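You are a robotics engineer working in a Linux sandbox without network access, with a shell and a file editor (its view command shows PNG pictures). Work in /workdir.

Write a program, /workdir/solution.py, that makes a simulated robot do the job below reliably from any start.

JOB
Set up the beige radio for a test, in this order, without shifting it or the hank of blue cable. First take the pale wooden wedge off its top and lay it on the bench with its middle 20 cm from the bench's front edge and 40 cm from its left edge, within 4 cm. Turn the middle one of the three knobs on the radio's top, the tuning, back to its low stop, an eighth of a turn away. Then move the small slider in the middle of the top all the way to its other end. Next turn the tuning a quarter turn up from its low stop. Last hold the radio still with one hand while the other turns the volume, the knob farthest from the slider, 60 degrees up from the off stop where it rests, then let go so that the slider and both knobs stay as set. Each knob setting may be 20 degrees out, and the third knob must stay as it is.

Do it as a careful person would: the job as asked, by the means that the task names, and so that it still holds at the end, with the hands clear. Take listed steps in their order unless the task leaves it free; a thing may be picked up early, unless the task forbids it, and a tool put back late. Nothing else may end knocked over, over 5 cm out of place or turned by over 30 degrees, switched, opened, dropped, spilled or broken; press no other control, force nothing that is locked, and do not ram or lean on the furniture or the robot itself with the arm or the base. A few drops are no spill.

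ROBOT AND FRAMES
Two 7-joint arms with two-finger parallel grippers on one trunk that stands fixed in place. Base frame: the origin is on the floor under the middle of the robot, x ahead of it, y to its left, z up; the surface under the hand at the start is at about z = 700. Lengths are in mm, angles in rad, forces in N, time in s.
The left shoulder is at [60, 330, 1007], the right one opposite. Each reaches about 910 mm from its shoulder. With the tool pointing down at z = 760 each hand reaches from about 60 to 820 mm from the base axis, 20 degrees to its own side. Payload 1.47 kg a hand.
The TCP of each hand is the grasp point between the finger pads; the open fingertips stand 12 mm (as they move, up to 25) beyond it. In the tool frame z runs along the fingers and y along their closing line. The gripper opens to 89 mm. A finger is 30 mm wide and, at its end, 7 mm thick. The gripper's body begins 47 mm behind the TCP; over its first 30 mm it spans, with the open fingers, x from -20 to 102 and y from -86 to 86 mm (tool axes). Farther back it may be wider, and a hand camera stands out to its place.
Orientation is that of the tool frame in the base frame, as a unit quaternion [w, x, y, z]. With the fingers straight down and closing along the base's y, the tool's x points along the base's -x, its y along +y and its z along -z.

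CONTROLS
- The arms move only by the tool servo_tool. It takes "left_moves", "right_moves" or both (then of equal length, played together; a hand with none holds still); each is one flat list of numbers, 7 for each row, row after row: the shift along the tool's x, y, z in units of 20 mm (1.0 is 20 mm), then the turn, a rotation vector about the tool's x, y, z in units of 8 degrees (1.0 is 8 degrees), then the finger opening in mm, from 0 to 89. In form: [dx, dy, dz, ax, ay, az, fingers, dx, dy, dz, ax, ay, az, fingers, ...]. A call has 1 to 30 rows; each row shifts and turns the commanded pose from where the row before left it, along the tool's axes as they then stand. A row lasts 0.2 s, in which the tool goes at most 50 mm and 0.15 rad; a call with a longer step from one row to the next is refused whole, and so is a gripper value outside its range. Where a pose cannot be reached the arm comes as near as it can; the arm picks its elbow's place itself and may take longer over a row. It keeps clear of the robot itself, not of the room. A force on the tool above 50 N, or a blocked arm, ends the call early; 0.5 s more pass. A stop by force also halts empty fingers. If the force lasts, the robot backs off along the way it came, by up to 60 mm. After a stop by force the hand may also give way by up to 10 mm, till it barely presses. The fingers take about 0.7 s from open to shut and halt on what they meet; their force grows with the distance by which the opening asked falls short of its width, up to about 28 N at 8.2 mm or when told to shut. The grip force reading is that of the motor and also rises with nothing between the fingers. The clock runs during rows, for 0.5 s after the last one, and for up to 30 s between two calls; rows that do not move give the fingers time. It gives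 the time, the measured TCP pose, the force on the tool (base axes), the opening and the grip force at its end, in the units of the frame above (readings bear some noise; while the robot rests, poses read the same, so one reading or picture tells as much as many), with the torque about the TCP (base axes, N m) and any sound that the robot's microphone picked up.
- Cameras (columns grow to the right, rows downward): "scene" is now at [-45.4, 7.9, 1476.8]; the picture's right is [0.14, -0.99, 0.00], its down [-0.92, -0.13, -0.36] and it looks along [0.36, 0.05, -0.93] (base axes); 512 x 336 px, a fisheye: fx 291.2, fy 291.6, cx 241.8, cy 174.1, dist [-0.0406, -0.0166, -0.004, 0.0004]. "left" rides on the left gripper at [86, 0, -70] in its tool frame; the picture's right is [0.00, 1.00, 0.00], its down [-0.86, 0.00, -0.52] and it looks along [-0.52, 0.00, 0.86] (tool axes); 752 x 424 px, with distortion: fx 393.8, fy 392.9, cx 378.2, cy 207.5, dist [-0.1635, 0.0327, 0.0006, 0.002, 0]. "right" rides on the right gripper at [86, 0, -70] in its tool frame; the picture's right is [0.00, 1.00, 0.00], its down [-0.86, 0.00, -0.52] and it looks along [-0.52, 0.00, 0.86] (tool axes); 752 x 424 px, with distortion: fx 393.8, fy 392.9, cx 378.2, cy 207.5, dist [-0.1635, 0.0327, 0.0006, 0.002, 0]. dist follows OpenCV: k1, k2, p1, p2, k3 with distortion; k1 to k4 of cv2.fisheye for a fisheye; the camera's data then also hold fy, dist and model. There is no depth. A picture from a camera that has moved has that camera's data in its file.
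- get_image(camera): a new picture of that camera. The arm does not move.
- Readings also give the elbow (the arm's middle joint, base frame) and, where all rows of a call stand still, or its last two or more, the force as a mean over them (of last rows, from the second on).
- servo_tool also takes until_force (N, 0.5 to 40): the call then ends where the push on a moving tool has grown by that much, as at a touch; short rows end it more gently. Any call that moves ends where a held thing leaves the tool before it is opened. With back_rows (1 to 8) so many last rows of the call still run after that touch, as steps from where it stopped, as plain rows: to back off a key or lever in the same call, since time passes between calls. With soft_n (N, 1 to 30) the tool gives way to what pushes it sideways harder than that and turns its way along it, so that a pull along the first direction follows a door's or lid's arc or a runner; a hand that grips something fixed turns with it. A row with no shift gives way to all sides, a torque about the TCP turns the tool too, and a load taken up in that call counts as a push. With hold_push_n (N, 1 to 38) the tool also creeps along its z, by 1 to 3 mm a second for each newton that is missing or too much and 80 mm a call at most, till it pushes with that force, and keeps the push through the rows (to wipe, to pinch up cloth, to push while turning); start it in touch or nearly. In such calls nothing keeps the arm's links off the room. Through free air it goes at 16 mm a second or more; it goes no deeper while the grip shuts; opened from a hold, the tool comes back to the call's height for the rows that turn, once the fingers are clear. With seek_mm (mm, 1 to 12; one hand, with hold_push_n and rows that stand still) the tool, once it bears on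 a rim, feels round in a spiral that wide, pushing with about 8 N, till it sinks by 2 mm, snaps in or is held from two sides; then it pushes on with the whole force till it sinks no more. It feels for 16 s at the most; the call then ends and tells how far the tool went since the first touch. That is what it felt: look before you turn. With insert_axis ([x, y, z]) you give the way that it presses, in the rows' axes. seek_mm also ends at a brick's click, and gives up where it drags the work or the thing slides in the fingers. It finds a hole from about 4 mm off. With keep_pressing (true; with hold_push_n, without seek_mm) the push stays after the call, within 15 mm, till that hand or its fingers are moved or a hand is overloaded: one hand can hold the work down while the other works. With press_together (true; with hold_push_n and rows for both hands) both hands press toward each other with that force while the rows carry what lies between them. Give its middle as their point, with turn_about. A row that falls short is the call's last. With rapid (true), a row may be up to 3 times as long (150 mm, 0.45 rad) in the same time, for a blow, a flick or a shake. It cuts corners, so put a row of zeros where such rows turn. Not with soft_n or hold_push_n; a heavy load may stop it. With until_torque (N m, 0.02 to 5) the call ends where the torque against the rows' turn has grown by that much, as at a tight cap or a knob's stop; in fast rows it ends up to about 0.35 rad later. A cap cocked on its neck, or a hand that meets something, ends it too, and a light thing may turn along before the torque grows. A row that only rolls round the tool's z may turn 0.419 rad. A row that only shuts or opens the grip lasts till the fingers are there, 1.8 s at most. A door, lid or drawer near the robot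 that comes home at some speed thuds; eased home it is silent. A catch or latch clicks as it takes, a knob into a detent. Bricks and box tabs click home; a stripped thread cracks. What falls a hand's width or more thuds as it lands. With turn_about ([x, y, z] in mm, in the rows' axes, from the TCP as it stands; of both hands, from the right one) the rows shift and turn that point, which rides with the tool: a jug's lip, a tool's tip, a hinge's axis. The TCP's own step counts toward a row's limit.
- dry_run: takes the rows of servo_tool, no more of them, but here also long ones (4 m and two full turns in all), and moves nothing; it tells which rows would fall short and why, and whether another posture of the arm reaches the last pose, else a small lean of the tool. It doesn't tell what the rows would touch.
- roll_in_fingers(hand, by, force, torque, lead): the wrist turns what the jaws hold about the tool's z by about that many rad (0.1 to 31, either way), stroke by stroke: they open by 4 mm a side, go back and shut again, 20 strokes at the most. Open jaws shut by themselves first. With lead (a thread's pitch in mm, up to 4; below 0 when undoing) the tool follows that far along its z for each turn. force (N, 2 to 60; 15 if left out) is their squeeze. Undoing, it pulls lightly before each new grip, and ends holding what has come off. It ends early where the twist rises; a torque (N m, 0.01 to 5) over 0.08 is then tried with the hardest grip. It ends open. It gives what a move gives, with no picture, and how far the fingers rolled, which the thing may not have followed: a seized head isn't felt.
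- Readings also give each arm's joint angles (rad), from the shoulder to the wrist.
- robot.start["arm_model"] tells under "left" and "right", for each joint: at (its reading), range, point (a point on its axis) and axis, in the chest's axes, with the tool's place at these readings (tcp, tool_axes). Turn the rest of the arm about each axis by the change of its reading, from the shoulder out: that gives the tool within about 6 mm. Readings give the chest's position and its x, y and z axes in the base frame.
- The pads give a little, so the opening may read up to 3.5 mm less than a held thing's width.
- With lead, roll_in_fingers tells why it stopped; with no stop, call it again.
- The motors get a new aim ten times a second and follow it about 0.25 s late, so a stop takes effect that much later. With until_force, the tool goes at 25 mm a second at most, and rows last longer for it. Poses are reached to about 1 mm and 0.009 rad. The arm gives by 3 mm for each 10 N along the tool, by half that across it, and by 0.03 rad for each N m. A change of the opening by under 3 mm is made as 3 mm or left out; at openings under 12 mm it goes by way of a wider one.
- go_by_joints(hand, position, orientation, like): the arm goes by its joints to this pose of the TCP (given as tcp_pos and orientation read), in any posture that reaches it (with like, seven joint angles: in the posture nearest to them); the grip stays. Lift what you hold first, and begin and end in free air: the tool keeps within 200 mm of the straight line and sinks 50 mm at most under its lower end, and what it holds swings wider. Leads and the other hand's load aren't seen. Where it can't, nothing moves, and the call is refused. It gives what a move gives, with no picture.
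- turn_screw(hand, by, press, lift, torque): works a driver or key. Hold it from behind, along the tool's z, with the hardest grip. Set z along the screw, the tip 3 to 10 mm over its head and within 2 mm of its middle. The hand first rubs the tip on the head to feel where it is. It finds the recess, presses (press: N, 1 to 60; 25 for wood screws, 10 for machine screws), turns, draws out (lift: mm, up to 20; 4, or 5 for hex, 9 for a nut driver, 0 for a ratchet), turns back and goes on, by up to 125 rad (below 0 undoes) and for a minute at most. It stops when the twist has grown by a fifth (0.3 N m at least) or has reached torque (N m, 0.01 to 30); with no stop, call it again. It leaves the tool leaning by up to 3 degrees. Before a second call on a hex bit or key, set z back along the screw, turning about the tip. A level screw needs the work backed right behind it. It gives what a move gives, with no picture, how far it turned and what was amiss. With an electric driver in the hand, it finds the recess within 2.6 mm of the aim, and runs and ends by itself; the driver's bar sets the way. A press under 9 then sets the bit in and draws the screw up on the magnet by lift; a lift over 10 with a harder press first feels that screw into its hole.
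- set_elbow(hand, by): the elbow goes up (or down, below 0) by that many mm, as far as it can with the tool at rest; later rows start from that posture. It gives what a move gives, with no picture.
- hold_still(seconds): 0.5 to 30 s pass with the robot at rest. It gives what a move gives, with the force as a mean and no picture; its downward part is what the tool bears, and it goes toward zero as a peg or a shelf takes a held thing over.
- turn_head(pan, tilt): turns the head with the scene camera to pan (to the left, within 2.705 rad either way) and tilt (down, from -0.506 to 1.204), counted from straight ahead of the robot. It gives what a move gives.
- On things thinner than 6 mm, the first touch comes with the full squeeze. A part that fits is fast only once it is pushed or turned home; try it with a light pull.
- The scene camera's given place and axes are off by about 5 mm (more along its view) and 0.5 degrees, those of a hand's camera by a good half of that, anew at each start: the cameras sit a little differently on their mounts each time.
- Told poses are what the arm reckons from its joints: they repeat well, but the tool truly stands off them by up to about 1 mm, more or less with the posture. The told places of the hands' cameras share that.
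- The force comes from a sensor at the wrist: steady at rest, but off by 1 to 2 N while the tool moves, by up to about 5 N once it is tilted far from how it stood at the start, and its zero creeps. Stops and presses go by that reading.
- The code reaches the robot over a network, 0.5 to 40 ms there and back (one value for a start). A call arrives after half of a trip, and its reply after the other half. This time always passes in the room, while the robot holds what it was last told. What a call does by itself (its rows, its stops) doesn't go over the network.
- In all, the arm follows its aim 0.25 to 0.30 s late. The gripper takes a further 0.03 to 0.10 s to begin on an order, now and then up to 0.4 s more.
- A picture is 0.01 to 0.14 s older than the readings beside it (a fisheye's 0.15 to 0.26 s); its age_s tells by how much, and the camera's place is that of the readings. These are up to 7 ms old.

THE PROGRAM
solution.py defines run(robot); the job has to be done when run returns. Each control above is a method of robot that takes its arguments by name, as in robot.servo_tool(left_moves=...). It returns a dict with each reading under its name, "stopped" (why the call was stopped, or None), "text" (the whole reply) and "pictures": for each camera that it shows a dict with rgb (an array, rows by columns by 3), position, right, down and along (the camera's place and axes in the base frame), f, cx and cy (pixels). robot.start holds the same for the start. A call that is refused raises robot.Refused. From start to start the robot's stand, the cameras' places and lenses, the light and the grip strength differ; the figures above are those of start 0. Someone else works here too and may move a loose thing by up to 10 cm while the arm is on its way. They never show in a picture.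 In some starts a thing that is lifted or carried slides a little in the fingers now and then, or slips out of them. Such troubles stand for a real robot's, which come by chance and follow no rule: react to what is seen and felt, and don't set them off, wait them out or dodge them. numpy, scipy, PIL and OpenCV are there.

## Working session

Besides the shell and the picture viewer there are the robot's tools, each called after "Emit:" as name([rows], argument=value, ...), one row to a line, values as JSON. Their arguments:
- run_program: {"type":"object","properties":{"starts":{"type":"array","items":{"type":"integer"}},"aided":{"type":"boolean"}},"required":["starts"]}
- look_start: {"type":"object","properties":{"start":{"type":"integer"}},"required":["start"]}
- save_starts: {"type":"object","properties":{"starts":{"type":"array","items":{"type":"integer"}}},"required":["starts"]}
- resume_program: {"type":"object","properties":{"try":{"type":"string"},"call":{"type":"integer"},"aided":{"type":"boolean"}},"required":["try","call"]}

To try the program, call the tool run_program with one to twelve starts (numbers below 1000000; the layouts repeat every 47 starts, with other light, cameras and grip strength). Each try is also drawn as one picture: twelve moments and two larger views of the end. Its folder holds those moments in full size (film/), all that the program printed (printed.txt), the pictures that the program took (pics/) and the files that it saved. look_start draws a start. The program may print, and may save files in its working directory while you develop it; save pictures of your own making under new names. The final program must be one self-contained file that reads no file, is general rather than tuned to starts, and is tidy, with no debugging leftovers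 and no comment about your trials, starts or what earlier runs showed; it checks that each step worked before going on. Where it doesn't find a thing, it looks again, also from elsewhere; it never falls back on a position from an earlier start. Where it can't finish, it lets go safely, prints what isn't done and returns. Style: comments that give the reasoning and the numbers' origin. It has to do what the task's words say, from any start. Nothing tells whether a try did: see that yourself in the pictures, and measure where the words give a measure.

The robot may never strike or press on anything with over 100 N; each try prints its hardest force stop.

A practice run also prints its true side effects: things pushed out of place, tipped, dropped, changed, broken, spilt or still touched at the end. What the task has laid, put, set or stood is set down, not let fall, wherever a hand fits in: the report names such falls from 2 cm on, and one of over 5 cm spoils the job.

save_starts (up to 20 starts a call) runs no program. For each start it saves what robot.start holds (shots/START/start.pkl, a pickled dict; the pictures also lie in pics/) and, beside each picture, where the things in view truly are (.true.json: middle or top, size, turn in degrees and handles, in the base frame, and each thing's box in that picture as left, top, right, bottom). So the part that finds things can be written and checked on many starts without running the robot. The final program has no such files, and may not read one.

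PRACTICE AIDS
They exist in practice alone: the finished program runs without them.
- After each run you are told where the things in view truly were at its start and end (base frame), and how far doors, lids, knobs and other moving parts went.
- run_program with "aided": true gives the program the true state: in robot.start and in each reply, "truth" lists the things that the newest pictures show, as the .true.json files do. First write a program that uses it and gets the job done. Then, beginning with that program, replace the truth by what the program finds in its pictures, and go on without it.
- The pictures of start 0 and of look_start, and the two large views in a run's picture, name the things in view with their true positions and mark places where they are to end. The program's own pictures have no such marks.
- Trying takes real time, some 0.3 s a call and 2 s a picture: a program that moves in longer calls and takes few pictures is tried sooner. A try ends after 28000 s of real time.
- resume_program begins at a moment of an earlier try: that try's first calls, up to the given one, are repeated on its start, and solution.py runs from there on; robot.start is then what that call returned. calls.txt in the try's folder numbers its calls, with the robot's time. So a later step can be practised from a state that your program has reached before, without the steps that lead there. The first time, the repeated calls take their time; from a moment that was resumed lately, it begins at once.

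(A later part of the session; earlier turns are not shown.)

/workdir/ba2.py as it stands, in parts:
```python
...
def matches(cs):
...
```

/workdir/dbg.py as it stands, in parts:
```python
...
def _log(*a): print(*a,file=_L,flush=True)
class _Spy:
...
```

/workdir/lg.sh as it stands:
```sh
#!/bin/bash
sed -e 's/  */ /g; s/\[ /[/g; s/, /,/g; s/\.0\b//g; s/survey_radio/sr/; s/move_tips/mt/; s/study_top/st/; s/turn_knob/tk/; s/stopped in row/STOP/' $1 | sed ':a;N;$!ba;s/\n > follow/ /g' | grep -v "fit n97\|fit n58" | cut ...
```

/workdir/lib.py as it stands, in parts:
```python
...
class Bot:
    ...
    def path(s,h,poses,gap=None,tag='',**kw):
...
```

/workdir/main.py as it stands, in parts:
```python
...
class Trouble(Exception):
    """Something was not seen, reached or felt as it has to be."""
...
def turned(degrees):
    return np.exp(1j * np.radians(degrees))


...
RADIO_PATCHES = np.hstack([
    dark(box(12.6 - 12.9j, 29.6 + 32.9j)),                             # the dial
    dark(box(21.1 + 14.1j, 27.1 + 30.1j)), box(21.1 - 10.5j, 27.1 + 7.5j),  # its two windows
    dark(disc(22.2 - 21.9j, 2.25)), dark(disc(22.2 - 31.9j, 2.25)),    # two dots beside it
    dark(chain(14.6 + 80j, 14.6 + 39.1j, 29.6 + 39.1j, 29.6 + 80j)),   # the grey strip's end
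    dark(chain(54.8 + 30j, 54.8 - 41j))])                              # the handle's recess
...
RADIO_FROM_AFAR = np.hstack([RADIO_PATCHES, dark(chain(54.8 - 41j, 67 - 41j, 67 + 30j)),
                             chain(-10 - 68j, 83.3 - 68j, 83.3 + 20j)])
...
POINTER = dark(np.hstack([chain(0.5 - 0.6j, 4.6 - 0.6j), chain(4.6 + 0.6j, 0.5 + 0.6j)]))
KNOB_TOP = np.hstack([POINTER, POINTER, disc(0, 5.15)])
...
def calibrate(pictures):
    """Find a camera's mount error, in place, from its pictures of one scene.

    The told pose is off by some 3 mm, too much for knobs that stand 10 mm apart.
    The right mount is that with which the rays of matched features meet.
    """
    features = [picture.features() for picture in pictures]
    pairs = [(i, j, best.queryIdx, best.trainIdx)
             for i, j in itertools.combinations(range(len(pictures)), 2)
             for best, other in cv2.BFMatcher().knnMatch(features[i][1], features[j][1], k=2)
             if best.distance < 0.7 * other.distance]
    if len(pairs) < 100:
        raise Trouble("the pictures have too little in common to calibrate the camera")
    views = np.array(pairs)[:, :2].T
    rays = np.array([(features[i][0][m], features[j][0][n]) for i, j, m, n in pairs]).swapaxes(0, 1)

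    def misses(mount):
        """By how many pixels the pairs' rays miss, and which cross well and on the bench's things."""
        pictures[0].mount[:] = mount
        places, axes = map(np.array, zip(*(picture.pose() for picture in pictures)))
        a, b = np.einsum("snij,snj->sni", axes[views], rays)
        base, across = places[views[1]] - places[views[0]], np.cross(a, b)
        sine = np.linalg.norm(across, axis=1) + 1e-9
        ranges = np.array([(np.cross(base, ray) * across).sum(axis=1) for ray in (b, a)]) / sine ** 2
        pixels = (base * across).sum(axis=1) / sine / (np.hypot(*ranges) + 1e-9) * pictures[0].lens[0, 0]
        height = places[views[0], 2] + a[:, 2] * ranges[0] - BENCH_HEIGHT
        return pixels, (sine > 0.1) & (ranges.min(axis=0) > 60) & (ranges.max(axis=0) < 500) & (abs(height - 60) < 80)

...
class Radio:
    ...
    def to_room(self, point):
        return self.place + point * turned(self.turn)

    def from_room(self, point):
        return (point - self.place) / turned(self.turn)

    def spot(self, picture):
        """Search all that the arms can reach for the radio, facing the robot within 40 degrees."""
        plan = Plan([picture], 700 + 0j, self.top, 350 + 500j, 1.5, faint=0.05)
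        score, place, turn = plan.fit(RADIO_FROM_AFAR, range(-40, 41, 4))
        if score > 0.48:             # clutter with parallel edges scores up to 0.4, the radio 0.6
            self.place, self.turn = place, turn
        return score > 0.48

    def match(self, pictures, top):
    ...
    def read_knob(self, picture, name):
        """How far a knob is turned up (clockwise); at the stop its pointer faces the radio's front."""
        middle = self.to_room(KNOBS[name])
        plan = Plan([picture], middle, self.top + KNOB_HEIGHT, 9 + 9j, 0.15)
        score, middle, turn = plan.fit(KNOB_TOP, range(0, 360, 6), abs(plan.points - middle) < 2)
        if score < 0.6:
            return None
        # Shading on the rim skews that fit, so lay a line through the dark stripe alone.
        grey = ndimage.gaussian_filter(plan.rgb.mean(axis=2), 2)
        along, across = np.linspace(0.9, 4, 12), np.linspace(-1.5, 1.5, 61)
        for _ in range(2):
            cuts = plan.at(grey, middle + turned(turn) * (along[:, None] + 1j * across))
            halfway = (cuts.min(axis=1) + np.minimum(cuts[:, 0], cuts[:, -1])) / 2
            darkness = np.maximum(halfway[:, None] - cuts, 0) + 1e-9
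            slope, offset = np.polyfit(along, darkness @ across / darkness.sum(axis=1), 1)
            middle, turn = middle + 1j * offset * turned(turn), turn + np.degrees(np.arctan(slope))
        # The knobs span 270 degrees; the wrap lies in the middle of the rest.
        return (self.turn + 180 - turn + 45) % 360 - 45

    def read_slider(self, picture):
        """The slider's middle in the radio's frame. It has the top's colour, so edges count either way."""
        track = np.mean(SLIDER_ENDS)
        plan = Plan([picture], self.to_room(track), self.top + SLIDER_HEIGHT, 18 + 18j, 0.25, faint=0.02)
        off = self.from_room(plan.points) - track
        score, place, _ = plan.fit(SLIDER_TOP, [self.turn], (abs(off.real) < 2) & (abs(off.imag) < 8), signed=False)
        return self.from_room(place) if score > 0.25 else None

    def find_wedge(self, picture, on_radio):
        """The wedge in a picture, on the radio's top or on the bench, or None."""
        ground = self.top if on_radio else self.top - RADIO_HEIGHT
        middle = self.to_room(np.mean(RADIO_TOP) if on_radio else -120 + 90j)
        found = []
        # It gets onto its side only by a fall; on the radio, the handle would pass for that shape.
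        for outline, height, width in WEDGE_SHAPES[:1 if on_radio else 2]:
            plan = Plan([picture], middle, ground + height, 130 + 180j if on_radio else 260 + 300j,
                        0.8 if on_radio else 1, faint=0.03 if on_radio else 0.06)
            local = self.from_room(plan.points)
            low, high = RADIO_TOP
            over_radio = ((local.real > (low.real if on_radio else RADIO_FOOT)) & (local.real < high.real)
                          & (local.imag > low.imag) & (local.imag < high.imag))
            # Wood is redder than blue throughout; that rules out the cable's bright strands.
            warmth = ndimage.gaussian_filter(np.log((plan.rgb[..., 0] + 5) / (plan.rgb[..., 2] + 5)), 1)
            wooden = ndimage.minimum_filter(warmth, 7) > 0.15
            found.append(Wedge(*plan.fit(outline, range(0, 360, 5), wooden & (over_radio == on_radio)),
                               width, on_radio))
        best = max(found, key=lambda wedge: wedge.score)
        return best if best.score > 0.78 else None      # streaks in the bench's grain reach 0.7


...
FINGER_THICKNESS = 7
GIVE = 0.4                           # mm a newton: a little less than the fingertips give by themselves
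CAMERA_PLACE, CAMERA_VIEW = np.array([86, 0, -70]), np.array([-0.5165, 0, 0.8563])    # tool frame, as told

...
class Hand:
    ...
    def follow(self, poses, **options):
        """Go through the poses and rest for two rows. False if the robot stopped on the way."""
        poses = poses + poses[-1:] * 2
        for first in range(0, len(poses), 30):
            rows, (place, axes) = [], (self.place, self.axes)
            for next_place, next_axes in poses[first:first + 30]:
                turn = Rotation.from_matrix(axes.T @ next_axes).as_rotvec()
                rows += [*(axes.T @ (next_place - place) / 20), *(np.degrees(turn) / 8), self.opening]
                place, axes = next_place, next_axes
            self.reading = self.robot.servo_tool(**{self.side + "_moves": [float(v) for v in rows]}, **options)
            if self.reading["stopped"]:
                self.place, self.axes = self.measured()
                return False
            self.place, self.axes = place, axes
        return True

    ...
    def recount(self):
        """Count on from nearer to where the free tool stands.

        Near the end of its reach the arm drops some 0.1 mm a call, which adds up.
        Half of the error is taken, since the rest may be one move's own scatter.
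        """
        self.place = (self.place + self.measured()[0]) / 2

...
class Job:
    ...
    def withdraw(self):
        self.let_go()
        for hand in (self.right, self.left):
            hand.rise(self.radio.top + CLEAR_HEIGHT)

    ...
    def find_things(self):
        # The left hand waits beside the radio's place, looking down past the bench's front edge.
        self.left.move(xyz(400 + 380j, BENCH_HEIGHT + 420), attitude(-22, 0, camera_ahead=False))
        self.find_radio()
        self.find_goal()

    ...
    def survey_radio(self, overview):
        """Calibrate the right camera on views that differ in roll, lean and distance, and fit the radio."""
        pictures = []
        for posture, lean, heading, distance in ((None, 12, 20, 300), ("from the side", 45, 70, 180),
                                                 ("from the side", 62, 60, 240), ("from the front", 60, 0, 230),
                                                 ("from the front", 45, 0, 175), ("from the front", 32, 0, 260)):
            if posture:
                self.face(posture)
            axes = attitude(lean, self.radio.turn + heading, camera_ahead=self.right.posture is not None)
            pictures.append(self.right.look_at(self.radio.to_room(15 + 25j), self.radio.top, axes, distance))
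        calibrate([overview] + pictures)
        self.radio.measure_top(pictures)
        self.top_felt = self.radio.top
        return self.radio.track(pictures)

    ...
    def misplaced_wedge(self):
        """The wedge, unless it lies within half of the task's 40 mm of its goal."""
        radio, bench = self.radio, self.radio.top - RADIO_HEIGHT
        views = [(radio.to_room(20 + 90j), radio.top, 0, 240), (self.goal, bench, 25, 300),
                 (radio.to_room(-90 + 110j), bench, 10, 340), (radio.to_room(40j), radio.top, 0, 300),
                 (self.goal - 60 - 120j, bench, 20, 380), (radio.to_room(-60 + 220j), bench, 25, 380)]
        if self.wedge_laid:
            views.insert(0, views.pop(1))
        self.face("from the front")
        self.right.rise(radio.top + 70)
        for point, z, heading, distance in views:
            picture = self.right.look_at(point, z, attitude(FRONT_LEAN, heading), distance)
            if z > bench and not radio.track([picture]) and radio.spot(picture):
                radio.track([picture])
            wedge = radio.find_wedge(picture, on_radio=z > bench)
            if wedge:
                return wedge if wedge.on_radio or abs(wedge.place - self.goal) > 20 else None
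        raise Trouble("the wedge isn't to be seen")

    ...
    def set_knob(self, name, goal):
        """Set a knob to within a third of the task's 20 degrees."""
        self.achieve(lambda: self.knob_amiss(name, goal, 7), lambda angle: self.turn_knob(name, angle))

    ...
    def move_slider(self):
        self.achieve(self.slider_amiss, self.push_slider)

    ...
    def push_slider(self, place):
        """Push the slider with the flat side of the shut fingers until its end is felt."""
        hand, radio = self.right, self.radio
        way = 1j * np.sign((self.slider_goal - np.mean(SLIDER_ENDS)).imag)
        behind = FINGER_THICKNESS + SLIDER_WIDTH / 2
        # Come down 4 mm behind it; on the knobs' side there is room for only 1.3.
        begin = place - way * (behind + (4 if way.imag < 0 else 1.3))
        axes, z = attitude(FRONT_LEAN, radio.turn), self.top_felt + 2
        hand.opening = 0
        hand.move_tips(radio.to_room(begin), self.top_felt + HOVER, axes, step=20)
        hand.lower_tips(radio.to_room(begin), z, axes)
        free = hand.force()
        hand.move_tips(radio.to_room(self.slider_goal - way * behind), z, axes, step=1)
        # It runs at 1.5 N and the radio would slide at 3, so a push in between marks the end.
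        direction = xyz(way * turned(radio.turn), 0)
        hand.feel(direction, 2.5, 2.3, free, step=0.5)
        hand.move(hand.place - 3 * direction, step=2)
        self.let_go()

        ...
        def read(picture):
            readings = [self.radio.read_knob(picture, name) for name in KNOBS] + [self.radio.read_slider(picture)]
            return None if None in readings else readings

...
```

```bash
cd /workdir; for s in 0 1 3; do ./lg.sh runs/016_start$s/log.txt 200 | awk '/LOST/{f=1} f' | grep "LOST\|fit n294\|fit n278\|STOP" | sed 's/ > fit//' | tr '\n' ';' | sed 's/====/\n/g' | cut -c1-520; echo; done
```

```text
 LOST fall; n294 0.67 761.6,-46.8 89.2; n294 0.96 497.8,133.5 277.6; n278 0.73 499.2,133.2 92.3; n294 0.66 761.7,-47 88.3; n294 0.96 497.4,133.4 277.2; n278 0.73 498.8,133 92.6; n294 0.96 497.4,133.5 277.2; n278 0.74 498.9,133.1 92.5; n294 0.97 497.5,133.3 277.2; n278 0.85 499.4,133.8 91.1;
 LOST moved; n294 0.96 455.3,48.7 317.7; n278 0.69 724,-86.8 90; n294 0.93 455.6,48.8 317.6; n278 0.72 456.4,49.8 132.4; n294 0.96 512.2,122.4 294.7; n278 0.73 513.5,123 109.3; n294 0.96 512.2,122.4 294.8; n278 0.73 513.6,122.7 109.6; n294 0.96 512.1,122.4 294.8; n278 0.73 513.5,123 109.5; n294 0.97 512.3,122 294.5; n278 0.85 513.5,122.5 109.4;
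 LOST moved; n294 0.96 567.6,130.7 246.7; n278 0.73 567.7,129.5 61.2; n294 0.97 568,130.2 247; n278 0.74 569.3,129.7 61.7; n294 0.96 512.8,122.3 295; n278 0.73 514,122.6 110.1; n294 0.96 512.7,122.3 295; n278 0.73 514,122.6 110.1; n294 0.96 512.8,122.3 295; n278 0.73 514,122.5 110.1; n294 0.96 513,122 295.1; n278 0.84 514.2,122.5 109.8;
 LOST fall; n294 0.65 762.3,-47.1 87; n294 0.96 543.6,93.6 252.4; n278 0.74 544.5,93.4 66.8; n294 0.97 543.9,93.7 252.1; n278 0.73 545.1,93.3 66.7; n294 0.96 513.4,122.3 294.8; n278 0.73 514.7,122.7 109.8;


 LOST fall; n294 0.65 813,-146.8 87.7; n294 0.97 586.4,21.9 272.9; n278 0.74 587.2,21.8 87.9; n294 0.97 586.4,21.8 272.9; n278 0.82 588.3,22.2 86.7; n294 0.96 564.4,16.4 294.9; n278 0.73 565.6,16.7 110.1; n294 0.96 564.3,16.4 295.1; n278 0.72 565.4,16.8 110.2; n294 0.96 564.3,16.4 295; n278 0.73 565.5,16.7 110.1; n294 0.96 564.1,16.2 295; n278 0.82 565.4,17 109.4;
 LOST moved; n294 0.96 615,10.7 278.5; n278 0.73 615.4,10.5 93.2; n294 0.97 615.2,10.6 278; n278 0.77 616.5,10.7 93.4; n294 0.96 563.6,16.1 294.7; n278 0.73 564.8,16.6 109.7; n294 0.96 563.6,16.2 294.8; n278 0.72 564.8,16.5 109.9; n294 0.96 563.6,16.1 294.8; n278 0.73 564.8,16.6 109.7; n294 0.96 564,15.7 294.7; n278 0.83 565.2,16.5 109.2;
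 LOST moved; n294 0.96 605.6,-39.3 242.5; n278 0.73 606.2,-39.2 56.3; n294 0.97 605.2,-40.2 242.3; n278 0.73 606.4,-40.7 57.4; n294 0.96 562.5,15 294.6; n278 0.72 563.7,15.4 109.7; n294 0.96 562.5,15.1 294.6; n278 0.72 563.8,15.4 109.5; n294 0.96 562.5,15.1 294.6; n278 0.71 563.8,15.4 109.5; n294 0.96 562.6,14.8 294.4; n278 0.83 563.8,15.4 109.4;
 LOST fall; n294 0.65 813,-146.9 88.4; n294 0.97 553.8,42.7 273.2; n278 0.72 554.9,42.2 88.7; n294 0.97 553.6,42.5 273.3; n278 0.81 554.9,42.8 88.4; n294 0.96 563.5,16.5 294.6; n278 0.72 564.9,17.2 109.2;


 LOST fall; n294 0.66 861.7,-98.1 88.8; n294 0.60 608.5,110.3 271.5; n278 0.96 609.4,109.3 87; n294 0.56 611.5,110 260.8; n278 0.96 609.4,109.7 86.3; n294 0.56 611.4,74.4 300; n278 0.96 612,75 114.5; n294 0.56 611,74.7 108.6; n278 0.96 612,75.1 114.6; n294 0.58 611,74.6 108.6; n278 0.96 612,75 114.6; n294 0.60 610.8,74.8 108; n278 0.96 612,75.4 114.3;
 LOST moved; n294 0.79 694.8,93 306.7; n278 0.94 695.2,93 123.7; n294 0.59 694.2,92.5 120; n278 0.95 694.9,92.9 127.5; n294 0.57 613.5,75.8 294.8; n278 0.96 612.5,75 118.7; n294 0.57 611.3,74.2 113; n278 0.96 612.6,75.1 118.6; n294 0.57 611.4,74.3 113.2; n278 0.96 612.6,75.1 118.7; n294 0.58 611.2,75.4 110.7; n278 0.96 612.4,75.5 118.4;
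 LOST moved; n294 0.64 604.4,126.9 311.2; n278 0.96 605.6,126.6 127; n294 0.59 604.2,126.1 120.9; n278 0.96 605.4,126.4 127.6; n294 0.57 611.2,73.8 110; n278 0.96 612.5,74.2 115.7; n294 0.57 611.3,73.7 110.5; n278 0.96 612.5,74.3 115.7; n294 0.57 611.3,73.8 110.2; n278 0.96 612.5,74.3 115.8; n294 0.61 611.3,74.7 108.2; n278 0.96 612.4,74.9 115.7;
 LOST fall; n294 0.65 861.3,-98.3 88.3; n294 0.97 591,90.1 196.2; n278 0.71 825.6,-140.6 90; n294 0.97 591.3,90 196.2; n278 0.71 591.5,88.7 12.5; n294 0.97 611.5,74.7 204.8; n278 0.72 825.6,-140.6 90;
```

```bash
cd /workdir; python3 - <<'E'
s=open('main.py').read()
def rep(a,b):
    global s
    assert s.count(a)==1,(s.count(a),a)
    s=s.replace(a,b)
rep('''        """The wedge, unless it lies within half of the task's 40 mm of its goal."""''','''        """The wedge, unless it was set down and lies within half of the task's 40 mm of its goal."""''')
rep('''                return wedge if wedge.on_radio or abs(wedge.place - self.goal) > 20 else None''','''                return None if self.wedge_laid and abs(wedge.place - self.goal) < 20 else wedge''')
open('main.py','w').write(s)
E
(cat main.py dbg.py t_drop.py; echo "SEED=1;MODES=['back' if False else 'edge']") > solution.py
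```

```text
(no output)
```

Emit:
run_program(starts=[0,1,2,3], aided=true)

```text
start 0: the program ran to its end; ended at 123 s after 77 calls; force stops 0; side effects: none; picture: runs/017_start0/film.png
truly, at the start (base frame, mm): pale wooden wedge middle [716.0, 100.0, 806.0], turned -90.0 degrees; repair bench top top [665.0, -102.0, 700.0], turned -90.0 degrees; radio tuning knob middle [691.0, -17.0, 806.0], turned to 45.0 degrees (shut 0.0, open 270.0); radio mode slider middle [690.0, 45.0, 803.0], slid to 0.0 (shut 0.0, open 12.0); portable radio middle [715.0, 46.0, 756.0], turned -90.0 degrees; radio volume knob middle [691.0, -40.0, 806.0], turned to 0.0 degrees (shut 0.0, open 270.0)
truly, at the end (base frame, mm): pale wooden wedge middle [512.0, 122.0, 706.0], turned -63.0 degrees; repair bench top top [665.0, -102.0, 700.0], turned -90.0 degrees; radio tuning knob middle [691.0, -17.0, 806.0], turned to 45.0 degrees (shut 0.0, open 270.0); radio mode slider middle [690.0, 45.0, 803.0], slid to 0.0 (shut 0.0, open 12.0); portable radio middle [715.0, 46.0, 756.0], turned -90.0 degrees; radio volume knob middle [691.0, -40.0, 806.0], turned to 0.0 degrees (shut 0.0, open 270.0); radio tone knob middle [691.0, 6.0, 806.0], turned to 0.0 degrees (shut 0.0, open 270.0); blue cable hank middle [783.0, 106.0, 762.0], turned -90.0 degrees; new four-inch woofer middle [660.0, 300.0, 724.0], turned -90.0 degrees; left bench drawer middle [475.0, 170.0, 597.0], slid to 0.0 (shut 0.0, open 280.0); amplifier board middle [706.0, -153.0, 766.0], turned -90.0 degrees; blue amplifier lead middle [751.0, -141.0, 754.0]
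truly, parts that move: radio tuning knob turns from 0 (shut) to 270 (open) degrees: 45 at the start, 45 to 45 on the way, 45 at the end; radio mode slider slides from 0 (shut) to 12 (open) mm: 0 at the start, 0 to 0 on the way, 0 at the end; radio volume knob turns from 0 (shut) to 270 (open) degrees: 0 at the start, 0 to 0 on the way, 0 at the end; radio tone knob turns from 0 (shut) to 270 (open) degrees: 0 at the start, 0 to 0 on the way, 0 at the end; left bench drawer slides from 0 (shut) to 280 (open) mm: 0 at the start, 0 to 0 on the way, 0 at the end; right bench drawer slides from 0 (shut) to 280 (open) mm: 0 at the start, 0 to 0 on the way, 0 at the end
edge ok [([512.0, 122.0, 706.0], -63.0)] goal (511+121j)

start 1: the program ran to its end; ended at 124 s after 78 calls; force stops 0; side effects: none; picture: runs/017_start1/film.png
truly, at the start (base frame, mm): pale wooden wedge middle [766.0, 0.0, 806.0], turned -90.0 degrees; repair bench top top [715.0, -202.0, 700.0], turned -90.0 degrees; radio tuning knob middle [741.0, -117.0, 806.0], turned to 45.0 degrees (shut 0.0, open 270.0); radio mode slider middle [740.0, -55.0, 803.0], slid to 0.0 (shut 0.0, open 12.0); portable radio middle [765.0, -54.0, 756.0], turned -90.0 degrees; radio volume knob middle [741.0, -140.0, 806.0], turned to 0.0 degrees (shut 0.0, open 270.0)
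truly, at the end (base frame, mm): pale wooden wedge middle [563.0, 15.0, 706.0], turned -64.0 degrees; repair bench top top [715.0, -202.0, 700.0], turned -90.0 degrees; radio tuning knob middle [741.0, -117.0, 806.0], turned to 45.0 degrees (shut 0.0, open 270.0); radio mode slider middle [740.0, -55.0, 803.0], slid to 0.0 (shut 0.0, open 12.0); portable radio middle [765.0, -54.0, 756.0], turned -90.0 degrees; radio volume knob middle [741.0, -140.0, 806.0], turned to 0.0 degrees (shut 0.0, open 270.0); radio tone knob middle [741.0, -94.0, 806.0], turned to 0.0 degrees (shut 0.0, open 270.0); blue cable hank middle [833.0, 6.0, 762.0], turned -90.0 degrees; new four-inch woofer middle [710.0, 200.0, 724.0], turned -90.0 degrees; left bench drawer middle [525.0, 70.0, 597.0], slid to 0.0 (shut 0.0, open 280.0); amplifier board middle [756.0, -253.0, 766.0], turned -90.0 degrees; blue amplifier lead middle [801.0, -241.0, 754.0]
truly, parts that move: radio tuning knob turns from 0 (shut) to 270 (open) degrees: 45 at the start, 45 to 45 on the way, 45 at the end; radio mode slider slides from 0 (shut) to 12 (open) mm: 0 at the start, 0 to 0 on the way, 0 at the end; radio volume knob turns from 0 (shut) to 270 (open) degrees: 0 at the start, 0 to 0 on the way, 0 at the end; radio tone knob turns from 0 (shut) to 270 (open) degrees: 0 at the start, 0 to 0 on the way, 0 at the end; left bench drawer slides from 0 (shut) to 280 (open) mm: 0 at the start, 0 to 0 on the way, 0 at the end; right bench drawer slides from 0 (shut) to 280 (open) mm: 0 at the start, 0 to 0 on the way, 0 at the end
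edge ok [([563.0, 15.0, 706.0], -64.0)] goal (562+16j)

start 2: the program ran to its end; ended at 125 s after 78 calls; force stops 0; side effects: none; picture: runs/017_start2/film.png
truly, at the start (base frame, mm): pale wooden wedge middle [716.0, 50.0, 806.0], turned -90.0 degrees; repair bench top top [665.0, -152.0, 700.0], turned -90.0 degrees; radio tuning knob middle [691.0, -67.0, 806.0], turned to 45.0 degrees (shut 0.0, open 270.0); radio mode slider middle [690.0, -5.0, 803.0], slid to 0.0 (shut 0.0, open 12.0); portable radio middle [715.0, -5.0, 756.0], turned -90.0 degrees; radio volume knob middle [691.0, -90.0, 806.0], turned to 0.0 degrees (shut 0.0, open 270.0)
truly, at the end (base frame, mm): pale wooden wedge middle [511.0, 78.0, 706.0], turned -64.0 degrees; repair bench top top [665.0, -152.0, 700.0], turned -90.0 degrees; radio tuning knob middle [691.0, -67.0, 806.0], turned to 45.0 degrees (shut 0.0, open 270.0); radio mode slider middle [690.0, -5.0, 803.0], slid to 0.0 (shut 0.0, open 12.0); portable radio middle [715.0, -5.0, 756.0], turned -90.0 degrees; radio volume knob middle [691.0, -90.0, 806.0], turned to 0.0 degrees (shut 0.0, open 270.0); radio tone knob middle [691.0, -44.0, 806.0], turned to 0.0 degrees (shut 0.0, open 270.0); new four-inch woofer middle [660.0, 250.0, 724.0], turned -90.0 degrees; blue cable hank middle [783.0, 56.0, 762.0], turned -90.0 degrees; left bench drawer middle [475.0, 120.0, 597.0], slid to 0.0 (shut 0.0, open 280.0); amplifier board middle [706.0, -203.0, 766.0], turned -90.0 degrees; blue amplifier lead middle [751.0, -191.0, 754.0]
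truly, parts that move: radio tuning knob turns from 0 (shut) to 270 (open) degrees: 45 at the start, 45 to 45 on the way, 45 at the end; radio mode slider slides from 0 (shut) to 12 (open) mm: 0 at the start, 0 to 0 on the way, 0 at the end; radio volume knob turns from 0 (shut) to 270 (open) degrees: 0 at the start, 0 to 0 on the way, 0 at the end; radio tone knob turns from 0 (shut) to 270 (open) degrees: 0 at the start, 0 to 0 on the way, 0 at the end; left bench drawer slides from 0 (shut) to 280 (open) mm: 0 at the start, 0 to 0 on the way, 0 at the end; right bench drawer slides from 0 (shut) to 280 (open) mm: 0 at the start, 0 to 0 on the way, 0 at the end
edge ok [([511.0, 78.0, 706.0], -64.0)] goal (508+76j)

start 3: the program ran to its end; ended at 128 s after 79 calls; force stops 0; side effects: none; picture: runs/017_start3/film.png
truly, at the start (base frame, mm): pale wooden wedge middle [816.0, 50.0, 806.0], turned -90.0 degrees; repair bench top top [765.0, -152.0, 700.0], turned -90.0 degrees; radio tuning knob middle [791.0, -67.0, 806.0], turned to 45.0 degrees (shut 0.0, open 270.0); radio mode slider middle [790.0, -5.0, 803.0], slid to 0.0 (shut 0.0, open 12.0); portable radio middle [815.0, -4.0, 756.0], turned -90.0 degrees; radio volume knob middle [791.0, -90.0, 806.0], turned to 0.0 degrees (shut 0.0, open 270.0)
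truly, at the end (base frame, mm): pale wooden wedge middle [612.0, 74.0, 706.0], turned -153.0 degrees; repair bench top top [765.0, -152.0, 700.0], turned -90.0 degrees; radio tuning knob middle [791.0, -67.0, 806.0], turned to 45.0 degrees (shut 0.0, open 270.0); radio mode slider middle [790.0, -5.0, 803.0], slid to 0.0 (shut 0.0, open 12.0); portable radio middle [815.0, -4.0, 756.0], turned -90.0 degrees; radio volume knob middle [791.0, -90.0, 806.0], turned to 0.0 degrees (shut 0.0, open 270.0); radio tone knob middle [791.0, -44.0, 806.0], turned to 0.0 degrees (shut 0.0, open 270.0); blue cable hank middle [883.0, 56.0, 762.0], turned -90.0 degrees; new four-inch woofer middle [760.0, 250.0, 724.0], turned -90.0 degrees; left bench drawer middle [575.0, 120.0, 597.0], slid to 0.0 (shut 0.0, open 280.0); amplifier board middle [806.0, -203.0, 766.0], turned -90.0 degrees; blue amplifier lead middle [851.0, -191.0, 754.0]
truly, parts that move: radio tuning knob turns from 0 (shut) to 270 (open) degrees: 45 at the start, 45 to 45 on the way, 45 at the end; radio mode slider slides from 0 (shut) to 12 (open) mm: 0 at the start, 0 to 0 on the way, 0 at the end; radio volume knob turns from 0 (shut) to 270 (open) degrees: 0 at the start, 0 to 0 on the way, 0 at the end; radio tone knob turns from 0 (shut) to 270 (open) degrees: 0 at the start, 0 to 0 on the way, 0 at the end; left bench drawer slides from 0 (shut) to 280 (open) mm: 0 at the start, 0 to 0 on the way, 0 at the end; right bench drawer slides from 0 (shut) to 280 (open) mm: 0 at the start, 0 to 0 on the way, 0 at the end
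edge ok [([612.0, 74.0, 706.0], -153.0)] goal (610+74j)
```

```bash
cd /workdir; for s in 0 1 2 3; do ./lg.sh runs/017_start$s/log.txt 200 | awk '/LOST/{f=1} f' | grep "LOST\|fit n294\|fit n278\|STOP" | sed 's/ > fit//' | tr '\n' ';' | sed 's/====/\n/g' | cut -c1-420; done; for d in runs/015* runs/012*; do echo $d $(grep "fit n294\|fit n278" $d/log.txt | awk '{print $3,$4}' | tr '\n' ' ') "| spot" $(grep "fit n1357" $d/log.txt | awk '{print $4}') "| corner" $(grep "fit n1300" $d/log.txt | awk '{print $4}') "| knob min" $(grep "fit n97" $d/log.txt | awk '{print $4}' | sort | head -1) "| slider" $(grep "fit n58" $d/log.txt | awk '{print $4}'); done
```

```text
 LOST edge; n294 0.68 761.3,-45.5 88.8; n294 0.85 439.5,-2.1 312.2; n278 0.70 723.8,-84.8 90; n294 0.95 440.5,-3.1 312.1; n278 0.69 441.4,-2 126.8; n294 0.96 511,122.5 294.9; n278 0.73 512.3,122.9 110.2;

 LOST edge; n294 0.66 812.3,-147.1 89.4; n294 0.96 670.7,9.4 278.4; n278 0.71 670.3,9.9 91.9; n294 0.96 671.1,9 277.8; n278 0.78 672.6,9.4 92.1; n294 0.96 562.9,15.3 294.2; n278 0.72 564.2,15.7 109.2;

 LOST edge; n294 0.64 761.7,-97.7 89.2; n294 0.96 614.4,60.1 271.4; n278 0.71 614.1,59.9 86.1; n294 0.97 613.8,60 271; n278 0.77 615.6,60.1 85.6; n294 0.96 509.9,77.4 294.9; n278 0.72 511.2,77.8 110;

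 LOST edge; n294 0.63 861.5,-98.7 87.6; n294 0.96 718,80.9 233.1; n278 0.73 817.7,-135.7 90; n294 0.97 717.7,80.8 233.5; n278 0.72 718.8,79.5 48.5; n294 0.97 612.2,74.5 205; n278 0.73 612.3,72.9 20.8;
runs/015_start46 n294 0.90 n294 0.97 n294 0.96 n278 0.73 n294 0.97 n278 0.72 | spot 0.71 | corner 0.87 | knob min 0.85 | slider 0.68 0.69 0.66
runs/015_start47 n294 0.90 n294 0.97 n294 0.96 n278 0.71 n294 0.96 n278 0.72 | spot 0.73 | corner 0.89 | knob min 0.82 | slider 0.71 0.72 0.65
runs/015_start48 n294 0.89 n294 0.97 n294 0.96 n278 0.72 n294 0.96 n278 0.73 | spot 0.70 | corner 0.80 | knob min 0.84 | slider 0.67 0.64 0.72
runs/015_start49 n294 0.88 n294 0.97 n294 0.97 n278 0.72 n294 0.97 n278 0.72 | spot 0.72 | corner 0.92 | knob min 0.86 | slider 0.68 0.65 0.67
runs/015_start50 n294 0.91 n294 0.96 n294 0.96 n278 0.71 n294 0.96 n278 0.72 | spot 0.68 | corner 0.86 | knob min 0.79 | slider 0.59 0.65 0.70
runs/015_start51 n294 0.88 n294 0.98 n294 0.96 n278 0.72 n294 0.96 n278 0.72 | spot 0.69 | corner 0.85 | knob min 0.85 | slider 0.61 0.68 0.66
runs/015_start52 n294 0.90 n294 0.97 n294 0.97 n278 0.71 n294 0.97 n278 0.72 | spot 0.71 | corner 0.87 | knob min 0.82 | slider 0.60 0.72 0.73
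runs/015_start53 n294 0.85 n294 0.97 n294 0.96 n278 0.73 n294 0.96 n278 0.73 | spot 0.71 | corner 0.81 | knob min 0.86 | slider 0.64 0.76 0.64
runs/012_start40 n294 0.90 n294 0.98 n294 0.97 n278 0.72 n294 0.97 n278 0.72 | spot 0.71 | corner 0.84 | knob min 0.86 | slider 0.70 0.77 0.73
runs/012_start41 n294 0.91 n294 0.97 n294 0.96 n278 0.72 n294 0.96 n278 0.73 | spot 0.66 | corner 0.85 | knob min 0.83 | slider 0.59 0.68 0.68
runs/012_start42 n294 0.90 n294 0.97 n294 0.96 n278 0.73 n294 0.96 n278 0.73 | spot 0.70 | corner 0.82 | knob min 0.83 | slider 0.58 0.73 0.69
runs/012_start43 n294 0.92 n294 0.97 n294 0.97 n278 0.72 n294 0.97 n278 0.72 | spot 0.67 | corner 0.83 | knob min 0.86 | slider 0.71 0.75 0.71
runs/012_start44 n294 0.88 n294 0.98 n294 0.96 n278 0.72 n294 0.96 n278 0.72 | spot 0.71 | corner 0.84 | knob min 0.82 | slider 0.63 0.62 0.68
runs/012_start45 n294 0.86 n294 0.97 n294 0.96 n278 0.74 n294 0.96 n278 0.72 | spot 0.69 | corner 0.85 | knob min 0.75 | slider 0.61 0.60 0.59
```

```bash
cd /workdir; python3 - <<'E'
s=open('main.py').read()
def rep(a,b):
    global s
    assert s.count(a)==1,(s.count(a),a)
    s=s.replace(a,b)
rep('''        views = [(radio.to_room(20 + 90j), radio.top, 0, 240), (self.goal, bench, 25, 300),
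                 (radio.to_room(-90 + 110j), bench, 10, 340), (radio.to_room(40j), radio.top, 0, 300),
                 (self.goal - 60 - 120j, bench, 20, 380), (radio.to_room(-60 + 220j), bench, 25, 380)]
''','''        views = [(radio.to_room(20 + 90j), radio.top, 0, 240), (self.goal, bench, 25, 300),
                 (radio.to_room(-90 + 110j), bench, 10, 340), (radio.to_room(10 + 110j), radio.top, 0, 185),
                 (radio.to_room(40j), radio.top, 0, 300), (self.goal - 60 - 120j, bench, 20, 380),
                 (radio.to_room(-60 + 220j), bench, 25, 380)]
''')
open('main.py','w').write(s)
E
cat > t_moved.py <<'E'

# ---- practice test: wrong belief about the radio's place before each step; slider both ways
def run(robot):
    spy=_Spy(robot); job=Job(spy)
    rng=np.random.default_rng(int(abs(robot.start['left_tcp_pos'][0]*1000+robot.start['right_tcp_pos'][1]*77)))
    def again(): job.slider_goal=None; job.move_slider()
    job.find_things()
    try:
        for name,step in (('wedge',job.lay_wedge),('stop',job.tuning_to_stop),('slider',job.move_slider),('back',again),('forth',again),('tune',lambda:job.set_knob('tuning',90)),('vol',job.set_volume),('check',job.check_all)):
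            true=job.radio.place; d=rng.uniform(20,100)*turned(rng.uniform(0,360))
            job.radio.place+=d; job.radio.turn+=rng.uniform(-10,10)
            _log('==== STEP',name,np.round(d)); step(); print(name,np.round(d),'->',np.round(job.radio.place-true,1))
    except (Trouble,robot.Refused) as t: print(name,'FAILED',t)
    job.withdraw()
E
cat main.py dbg.py t_moved.py > solution.py
```

```text
(no output)
```

Emit:
run_program(starts=[0,1,3], aided=true)

```text
start 0: the program ran to its end; ended at 306 s after 185 calls; force stops 0; side effects: none; picture: runs/018_start0/film.png
truly, at the start (base frame, mm): pale wooden wedge middle [716.0, 100.0, 806.0], turned -90.0 degrees; repair bench top top [665.0, -102.0, 700.0], turned -90.0 degrees; radio tuning knob middle [691.0, -17.0, 806.0], turned to 45.0 degrees (shut 0.0, open 270.0); radio mode slider middle [690.0, 45.0, 803.0], slid to 0.0 (shut 0.0, open 12.0); portable radio middle [715.0, 46.0, 756.0], turned -90.0 degrees; radio volume knob middle [691.0, -40.0, 806.0], turned to 0.0 degrees (shut 0.0, open 270.0)
truly, at the end (base frame, mm): pale wooden wedge middle [510.0, 122.0, 706.0], turned -63.0 degrees; repair bench top top [665.0, -102.0, 700.0], turned -90.0 degrees; radio tuning knob middle [690.0, -17.0, 806.0], turned to 90.0 degrees (shut 0.0, open 270.0); radio mode slider middle [689.0, 33.0, 803.0], slid to 12.0 (shut 0.0, open 12.0); portable radio middle [715.0, 46.0, 756.0], turned -90.0 degrees; radio volume knob middle [690.0, -40.0, 806.0], turned to 61.0 degrees (shut 0.0, open 270.0); new four-inch woofer middle [660.0, 300.0, 724.0], turned -90.0 degrees; woofer screw middle [625.0, 430.0, 706.0], turned -14.0 degrees; woofer screw middle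 [645.0, 420.0, 706.0], turned 76.0 degrees; screw dish middle [640.0, 435.0, 710.0], turned -90.0 degrees; radio tone knob middle [690.0, 6.0, 806.0], turned to 0.0 degrees (shut 0.0, open 270.0); woofer screw middle [634.0, 452.0, 706.0], turned 124.0 degrees; woofer screw middle [657.0, 441.0, 706.0], turned 34.0 degrees; insulating tape middle [780.0, 370.0, 709.0], turned -90.0 degrees; blue cable hank middle [782.0, 106.0, 762.0], turned -90.0 degrees; sanding block middle [800.0, 455.0, 715.0], turned 0.0 degrees
truly, parts that move: radio tuning knob turns from 0 (shut) to 270 (open) degrees: 45 at the start, -0 to 90 on the way, 90 at the end; radio mode slider slides from 0 (shut) to 12 (open) mm: 0 at the start, 0 to 12 on the way, 12 at the end; radio volume knob turns from 0 (shut) to 270 (open) degrees: 0 at the start, 0 to 61 on the way, 61 at the end; radio tone knob turns from 0 (shut) to 270 (open) degrees: 0 at the start, 0 to 0 on the way, 0 at the end; left bench drawer slides from 0 (shut) to 280 (open) mm: 0 at the start, 0 to 0 on the way, 0 at the end; right bench drawer slides from 0 (shut) to 280 (open) mm: 0 at the start, 0 to 0 on the way, 0 at the end
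wedge (2-34j) -> (-0.4-0.4j)
stop (37-47j) -> (0.1+0.2j)
slider (60+57j) -> -0.1j
back (-20-17j) -> 0j
forth (66+41j) -> (-0.2-0.4j)
tune (-58-35j) -> (-0.1+0.5j)
vol (-75-37j) -> (-0.1+0j)
Tuning 89, volume 60, third knob moved by -1 degrees; slider 0.6 mm from its end.
check (-44-4j) -> (-0.7+0j)

start 1: the program ran to its end; ended at 307 s after 188 calls; force stops 0; side effects: none; picture: runs/018_start1/film.png
truly, at the start (base frame, mm): pale wooden wedge middle [766.0, 0.0, 806.0], turned -90.0 degrees; repair bench top top [715.0, -202.0, 700.0], turned -90.0 degrees; radio tuning knob middle [741.0, -117.0, 806.0], turned to 45.0 degrees (shut 0.0, open 270.0); radio mode slider middle [740.0, -55.0, 803.0], slid to 0.0 (shut 0.0, open 12.0); portable radio middle [765.0, -54.0, 756.0], turned -90.0 degrees; radio volume knob middle [741.0, -140.0, 806.0], turned to 0.0 degrees (shut 0.0, open 270.0)
truly, at the end (base frame, mm): pale wooden wedge middle [564.0, 16.0, 706.0], turned -63.0 degrees; repair bench top top [715.0, -202.0, 700.0], turned -90.0 degrees; radio tuning knob middle [741.0, -117.0, 806.0], turned to 89.2 degrees (shut 0.0, open 270.0); radio mode slider middle [740.0, -67.0, 803.0], slid to 12.0 (shut 0.0, open 12.0); portable radio middle [765.0, -55.0, 756.0], turned -90.0 degrees; radio volume knob middle [741.0, -140.0, 806.0], turned to 60.1 degrees (shut 0.0, open 270.0); new four-inch woofer middle [710.0, 200.0, 724.0], turned -90.0 degrees; woofer screw middle [675.0, 330.0, 706.0], turned -14.0 degrees; radio tone knob middle [741.0, -94.0, 806.0], turned to 0.0 degrees (shut 0.0, open 270.0); woofer screw middle [695.0, 320.0, 706.0], turned 76.0 degrees; screw dish middle [690.0, 335.0, 710.0],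 turned -90.0 degrees; woofer screw middle [684.0, 352.0, 706.0], turned 124.0 degrees; woofer screw middle [707.0, 341.0, 706.0], turned 34.0 degrees; insulating tape middle [830.0, 270.0, 709.0], turned -90.0 degrees; blue cable hank middle [832.0, 6.0, 762.0], turned -90.0 degrees; sanding block middle [850.0, 355.0, 715.0], turned 0.0 degrees
truly, parts that move: radio tuning knob turns from 0 (shut) to 270 (open) degrees: 45 at the start, 0.1 to 89.2 on the way, 89.2 at the end; radio mode slider slides from 0 (shut) to 12 (open) mm: 0 at the start, 0 to 12 on the way, 12 at the end; radio volume knob turns from 0 (shut) to 270 (open) degrees: 0 at the start, 0 to 60.1 on the way, 60.1 at the end; radio tone knob turns from 0 (shut) to 270 (open) degrees: 0 at the start, 0 to 0 on the way, 0 at the end; left bench drawer slides from 0 (shut) to 280 (open) mm: 0 at the start, 0 to 0 on the way, 0 at the end; right bench drawer slides from 0 (shut) to 280 (open) mm: 0 at the start, 0 to 0 on the way, 0 at the end
wedge (-66-36j) -> (-0.1+0.2j)
stop (66+19j) -> 0.1j
slider (-35+37j) -> (0.1-0.6j)
back (3+22j) -> (0.1+0.1j)
forth (-18+28j) -> (0.3-0.1j)
tune (58-31j) -> (-0.6+0.2j)
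vol (12+66j) -> (0.4+0.1j)
Tuning 88, volume 60, third knob moved by -0 degrees; slider 0.8 mm from its end.
check (8+24j) -> (-0.1+0j)

start 3: the program ran to its end; ended at 310 s after 189 calls; force stops 0; side effects: none; picture: runs/018_start3/film.png
truly, at the start (base frame, mm): pale wooden wedge middle [816.0, 50.0, 806.0], turned -90.0 degrees; repair bench top top [765.0, -152.0, 700.0], turned -90.0 degrees; radio tuning knob middle [791.0, -67.0, 806.0], turned to 45.0 degrees (shut 0.0, open 270.0); radio mode slider middle [790.0, -5.0, 803.0], slid to 0.0 (shut 0.0, open 12.0); portable radio middle [815.0, -4.0, 756.0], turned -90.0 degrees; radio volume knob middle [791.0, -90.0, 806.0], turned to 0.0 degrees (shut 0.0, open 270.0)
truly, at the end (base frame, mm): pale wooden wedge middle [612.0, 76.0, 706.0], turned -64.0 degrees; repair bench top top [765.0, -152.0, 700.0], turned -90.0 degrees; radio tuning knob middle [792.0, -67.0, 806.0], turned to 89.2 degrees (shut 0.0, open 270.0); radio mode slider middle [790.0, -17.0, 803.0], slid to 12.0 (shut 0.0, open 12.0); portable radio middle [815.0, -5.0, 756.0], turned -90.0 degrees; radio volume knob middle [792.0, -90.0, 806.0], turned to 61.1 degrees (shut 0.0, open 270.0); new four-inch woofer middle [760.0, 250.0, 724.0], turned -90.0 degrees; woofer screw middle [725.0, 380.0, 706.0], turned -14.0 degrees; woofer screw middle [745.0, 370.0, 706.0], turned 76.0 degrees; screw dish middle [740.0, 385.0, 710.0], turned -90.0 degrees; radio tone knob middle [792.0, -44.0, 806.0], turned to 0.0 degrees (shut 0.0, open 270.0); woofer screw middle [734.0, 402.0, 706.0], turned 124.0 degrees; woofer screw middle [757.0, 391.0, 706.0], turned 34.0 degrees; insulating tape middle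 [880.0, 320.0, 709.0], turned -90.0 degrees; blue cable hank middle [882.0, 56.0, 762.0], turned -90.0 degrees; sanding block middle [900.0, 405.0, 715.0], turned 0.0 degrees
truly, parts that move: radio tuning knob turns from 0 (shut) to 270 (open) degrees: 45 at the start, -0 to 89.2 on the way, 89.2 at the end; radio mode slider slides from 0 (shut) to 12 (open) mm: 0 at the start, 0 to 12 on the way, 12 at the end; radio volume knob turns from 0 (shut) to 270 (open) degrees: 0 at the start, 0 to 61.1 on the way, 61.1 at the end; radio tone knob turns from 0 (shut) to 270 (open) degrees: 0 at the start, 0 to 0 on the way, 0 at the end; left bench drawer slides from 0 (shut) to 280 (open) mm: 0 at the start, 0 to 0 on the way, 0 at the end; right bench drawer slides from 0 (shut) to 280 (open) mm: 0 at the start, 0 to 0 on the way, 0 at the end
wedge (73-19j) -> (-0.7-0.3j)
stop (-15-45j) -> (0.9+0.5j)
slider (72+16j) -> -1j
back (26-70j) -> (0.3+0.2j)
forth (46+5j) -> (-0+0.1j)
tune (-34-16j) -> (-0+0.6j)
vol (-51-30j) -> (0.2-0.1j)
Tuning 88, volume 61, third knob moved by -1 degrees; slider 0.2 mm from its end.
check (86+34j) -> (0.3-0.7j)
```

```bash
cd /workdir; python3 - <<'E'
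s=open('main.py').read()
def rep(a,b):
    global s
    assert s.count(a)==1,(s.count(a),a)
    s=s.replace(a,b)
rep('''    The right mount is that with which the rays of matched features meet.
    """''','''    The true mount is that with which the rays of matched features meet.
    False if the pictures have too little in common for six unknowns and false matches.
    """''')
rep('''        raise Trouble("the pictures have too little in common to calibrate the camera")
''','''        return False
''')
rep('''    pictures[0].mount[:] = mount


class Plan''','''    pictures[0].mount[:] = mount
    return True


class Plan''')
rep('''        calibrate([overview] + pictures)
''','''        if not calibrate([overview] + pictures):
            return False
''')
rep('''        if score > 0.48:             # clutter with parallel edges scores up to 0.4, the radio 0.6
            self.place, self.turn = place, turn
        return score > 0.48
''','''        if score > 0.5:              # other box-like things match only the long edges, half of the outline
            self.place, self.turn = place, turn
        return score > 0.5
''')
rep('''        return best if best.score > 0.78 else None      # streaks in the bench's grain reach 0.7
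''','''        # A streak in the bench's grain matches only the two long sides, 0.8 of the outline.
        return best if best.score > 0.8 else None
''')
rep('''        if score < 0.6:
            return None
''','''        if score < 0.6:              # the rim alone gives 0.5
            return None
''')
rep('''        return self.from_room(place) if score > 0.25 else None
''','''        return self.from_room(place) if score > 0.25 else None      # more than any one side gives
''')
rep('''        Near the end of its reach the arm drops some 0.1 mm a call, which adds up.
        Half of the error is taken, since the rest may be one move's own scatter.
''','''        Near the end of its reach the arm falls short of rows by a hair, which adds up.
        Only half of the error is taken, since the rest may be one move's own scatter.
''')
rep('''        # It runs at 1.5 N and the radio would slide at 3, so a push in between marks the end.
''','''        # The slider's friction is 1.5 N and the radio's 3, so a push in between marks the end.
''')
rep('''        # The left hand waits beside the radio's place, looking down past the bench's front edge.
''','''        # The left hand waits high on its own side, out of the right one's way, looking down at the bench's edge.
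''')
rep('''GIVE = 0.4                           # mm a newton: a little less than the fingertips give by themselves
''','''GIVE = 0.4                           # mm a newton: about what arm and wrist together give at the fingertips
''')
open('main.py','w').write(s)
E
python3 - <<'E'
import sys; sys.path.insert(0,'/workdir')
import main as m
print(m.KNOB_TOP.shape, m.POINTER.shape, m.RADIO_FROM_AFAR.shape, m.RADIO_PATCHES.shape)
E
awk 'length>120{print FILENAME": "FNR": "length}' /workdir/main.py; python3 -m pyflakes /workdir/main.py 2>&1 | head; sed -n '/^# -* moving/,/^# -* the job/p' /workdir/main.py | sed -n 60,150p
```

```text
(2, 97) (2, 16) (2, 1357) (2, 828)
python3.13: No module named pyflakes
            rows, (place, axes) = [], (self.place, self.axes)
            for next_place, next_axes in poses[first:first + 30]:
                turn = Rotation.from_matrix(axes.T @ next_axes).as_rotvec()
                rows += [*(axes.T @ (next_place - place) / 20), *(np.degrees(turn) / 8), self.opening]
                place, axes = next_place, next_axes
            self.reading = self.robot.servo_tool(**{self.side + "_moves": [float(v) for v in rows]}, **options)
            if self.reading["stopped"]:
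                self.place, self.axes = self.measured()
                return False
            self.place, self.axes = place, axes
        return True

    def try_move(self, place, axes=None, step=40, turn_step=7.5, **options):
        """Go in a straight line, in rows of at most `step` mm and `turn_step` degrees."""
        turn = Rotation.from_matrix(self.axes.T @ (self.axes if axes is None else axes)).as_rotvec()
        count = int(max(np.linalg.norm(place - self.place) / step, np.degrees(np.linalg.norm(turn)) / turn_step)) + 1
        return self.follow([(self.place + share * (place - self.place),
                             self.axes @ Rotation.from_rotvec(share * turn).as_matrix())
                            for share in np.arange(1, count + 1) / count], **options)

    def move(self, place, axes=None, **options):
        """Go in a straight line, and make sure that the tool got there."""
        if not self.try_move(place, axes, **options):
            raise Trouble(f"the {self.side} hand was stopped ({self.reading['stopped']})")
        if not self.arrived():
            raise Trouble(f"the {self.side} hand fell short of {np.round(place)}")

    def arrived(self):
        """Whether the free tool stands as commanded. If not, the robot counts on from where it stands."""
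        place, axes = self.measured()
        if np.linalg.norm(place - self.place) < 4 and Rotation.from_matrix(axes.T @ self.axes).magnitude() < 0.05:
            return True
        self.place, self.axes = place, axes
        return False

    def recount(self):
        """Count on from nearer to where the free tool stands.

        Near the end of its reach the arm falls short of rows by a hair, which adds up.
        Only half of the error is taken, since the rest may be one move's own scatter.
        """
        self.place = (self.place + self.measured()[0]) / 2

    def move_tips(self, point, z, axes, opening=None, **options):
        """Bring the fingers' lowest corners, as they stand at that opening, to either side of a point."""
        corner = tip_corner(self.opening if opening is None else opening)
        self.move(xyz(point, z) - axes @ corner, axes, **options)

    def lower_tips(self, point, z, axes):
        """The last stretch down between things: slowly, and stopping at twice a moving tool's force noise."""
        self.recount()
        self.move_tips(point, z, axes, step=3, until_force=4)

    def grip(self, opening):
        self.opening = opening
        self.follow([(self.place, self.axes)])

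    def feel(self, direction, reach, push, free=None, step=1.0):
        """Creep on until something pushes back by `push`; False if nothing does within reach.

        The force is steady only at rest, hence the single steps. A leaning tool
        would also shove sideways as it bends, so it gives way to that.
        """
        free = self.force() if free is None else free
        for _ in range(round(reach / step)):
            load = self.force() - free
            if -load @ direction > push:
                break
            self.try_move(self.place + step * direction + GIVE * (load - (load @ direction) * direction))
        return (free - self.force()) @ direction > push

    def rise(self, z):
        if self.place[2] < z:
            self.try_move(np.array([*self.place[:2], z]), step=20)
            self.arrived()

    def change_posture(self, posture, place, axes):
        """Go by the joints, which may swing wide and sink 50 mm: so first rise to the new place's height."""
        if posture != self.posture:
            self.rise(place[2])
            x, y, z, w = Rotation.from_matrix(axes).as_quat()
            self.reading = self.robot.go_by_joints(hand=self.side, position=[float(v) for v in place],
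                                                   orientation=[float(v) for v in (w, x, y, z)],
                                                   like=POSTURES[posture])
            if self.reading["stopped"]:
                self.place, self.axes = self.measured()
                raise Trouble(f"the {self.side} arm was stopped ({self.reading['stopped']})")
            self.place, self.axes, self.posture = place, axes, posture

    def picture(self):
        return Picture(self.robot.get_image(camera=self.side)["pictures"][self.side], self.mount)
```

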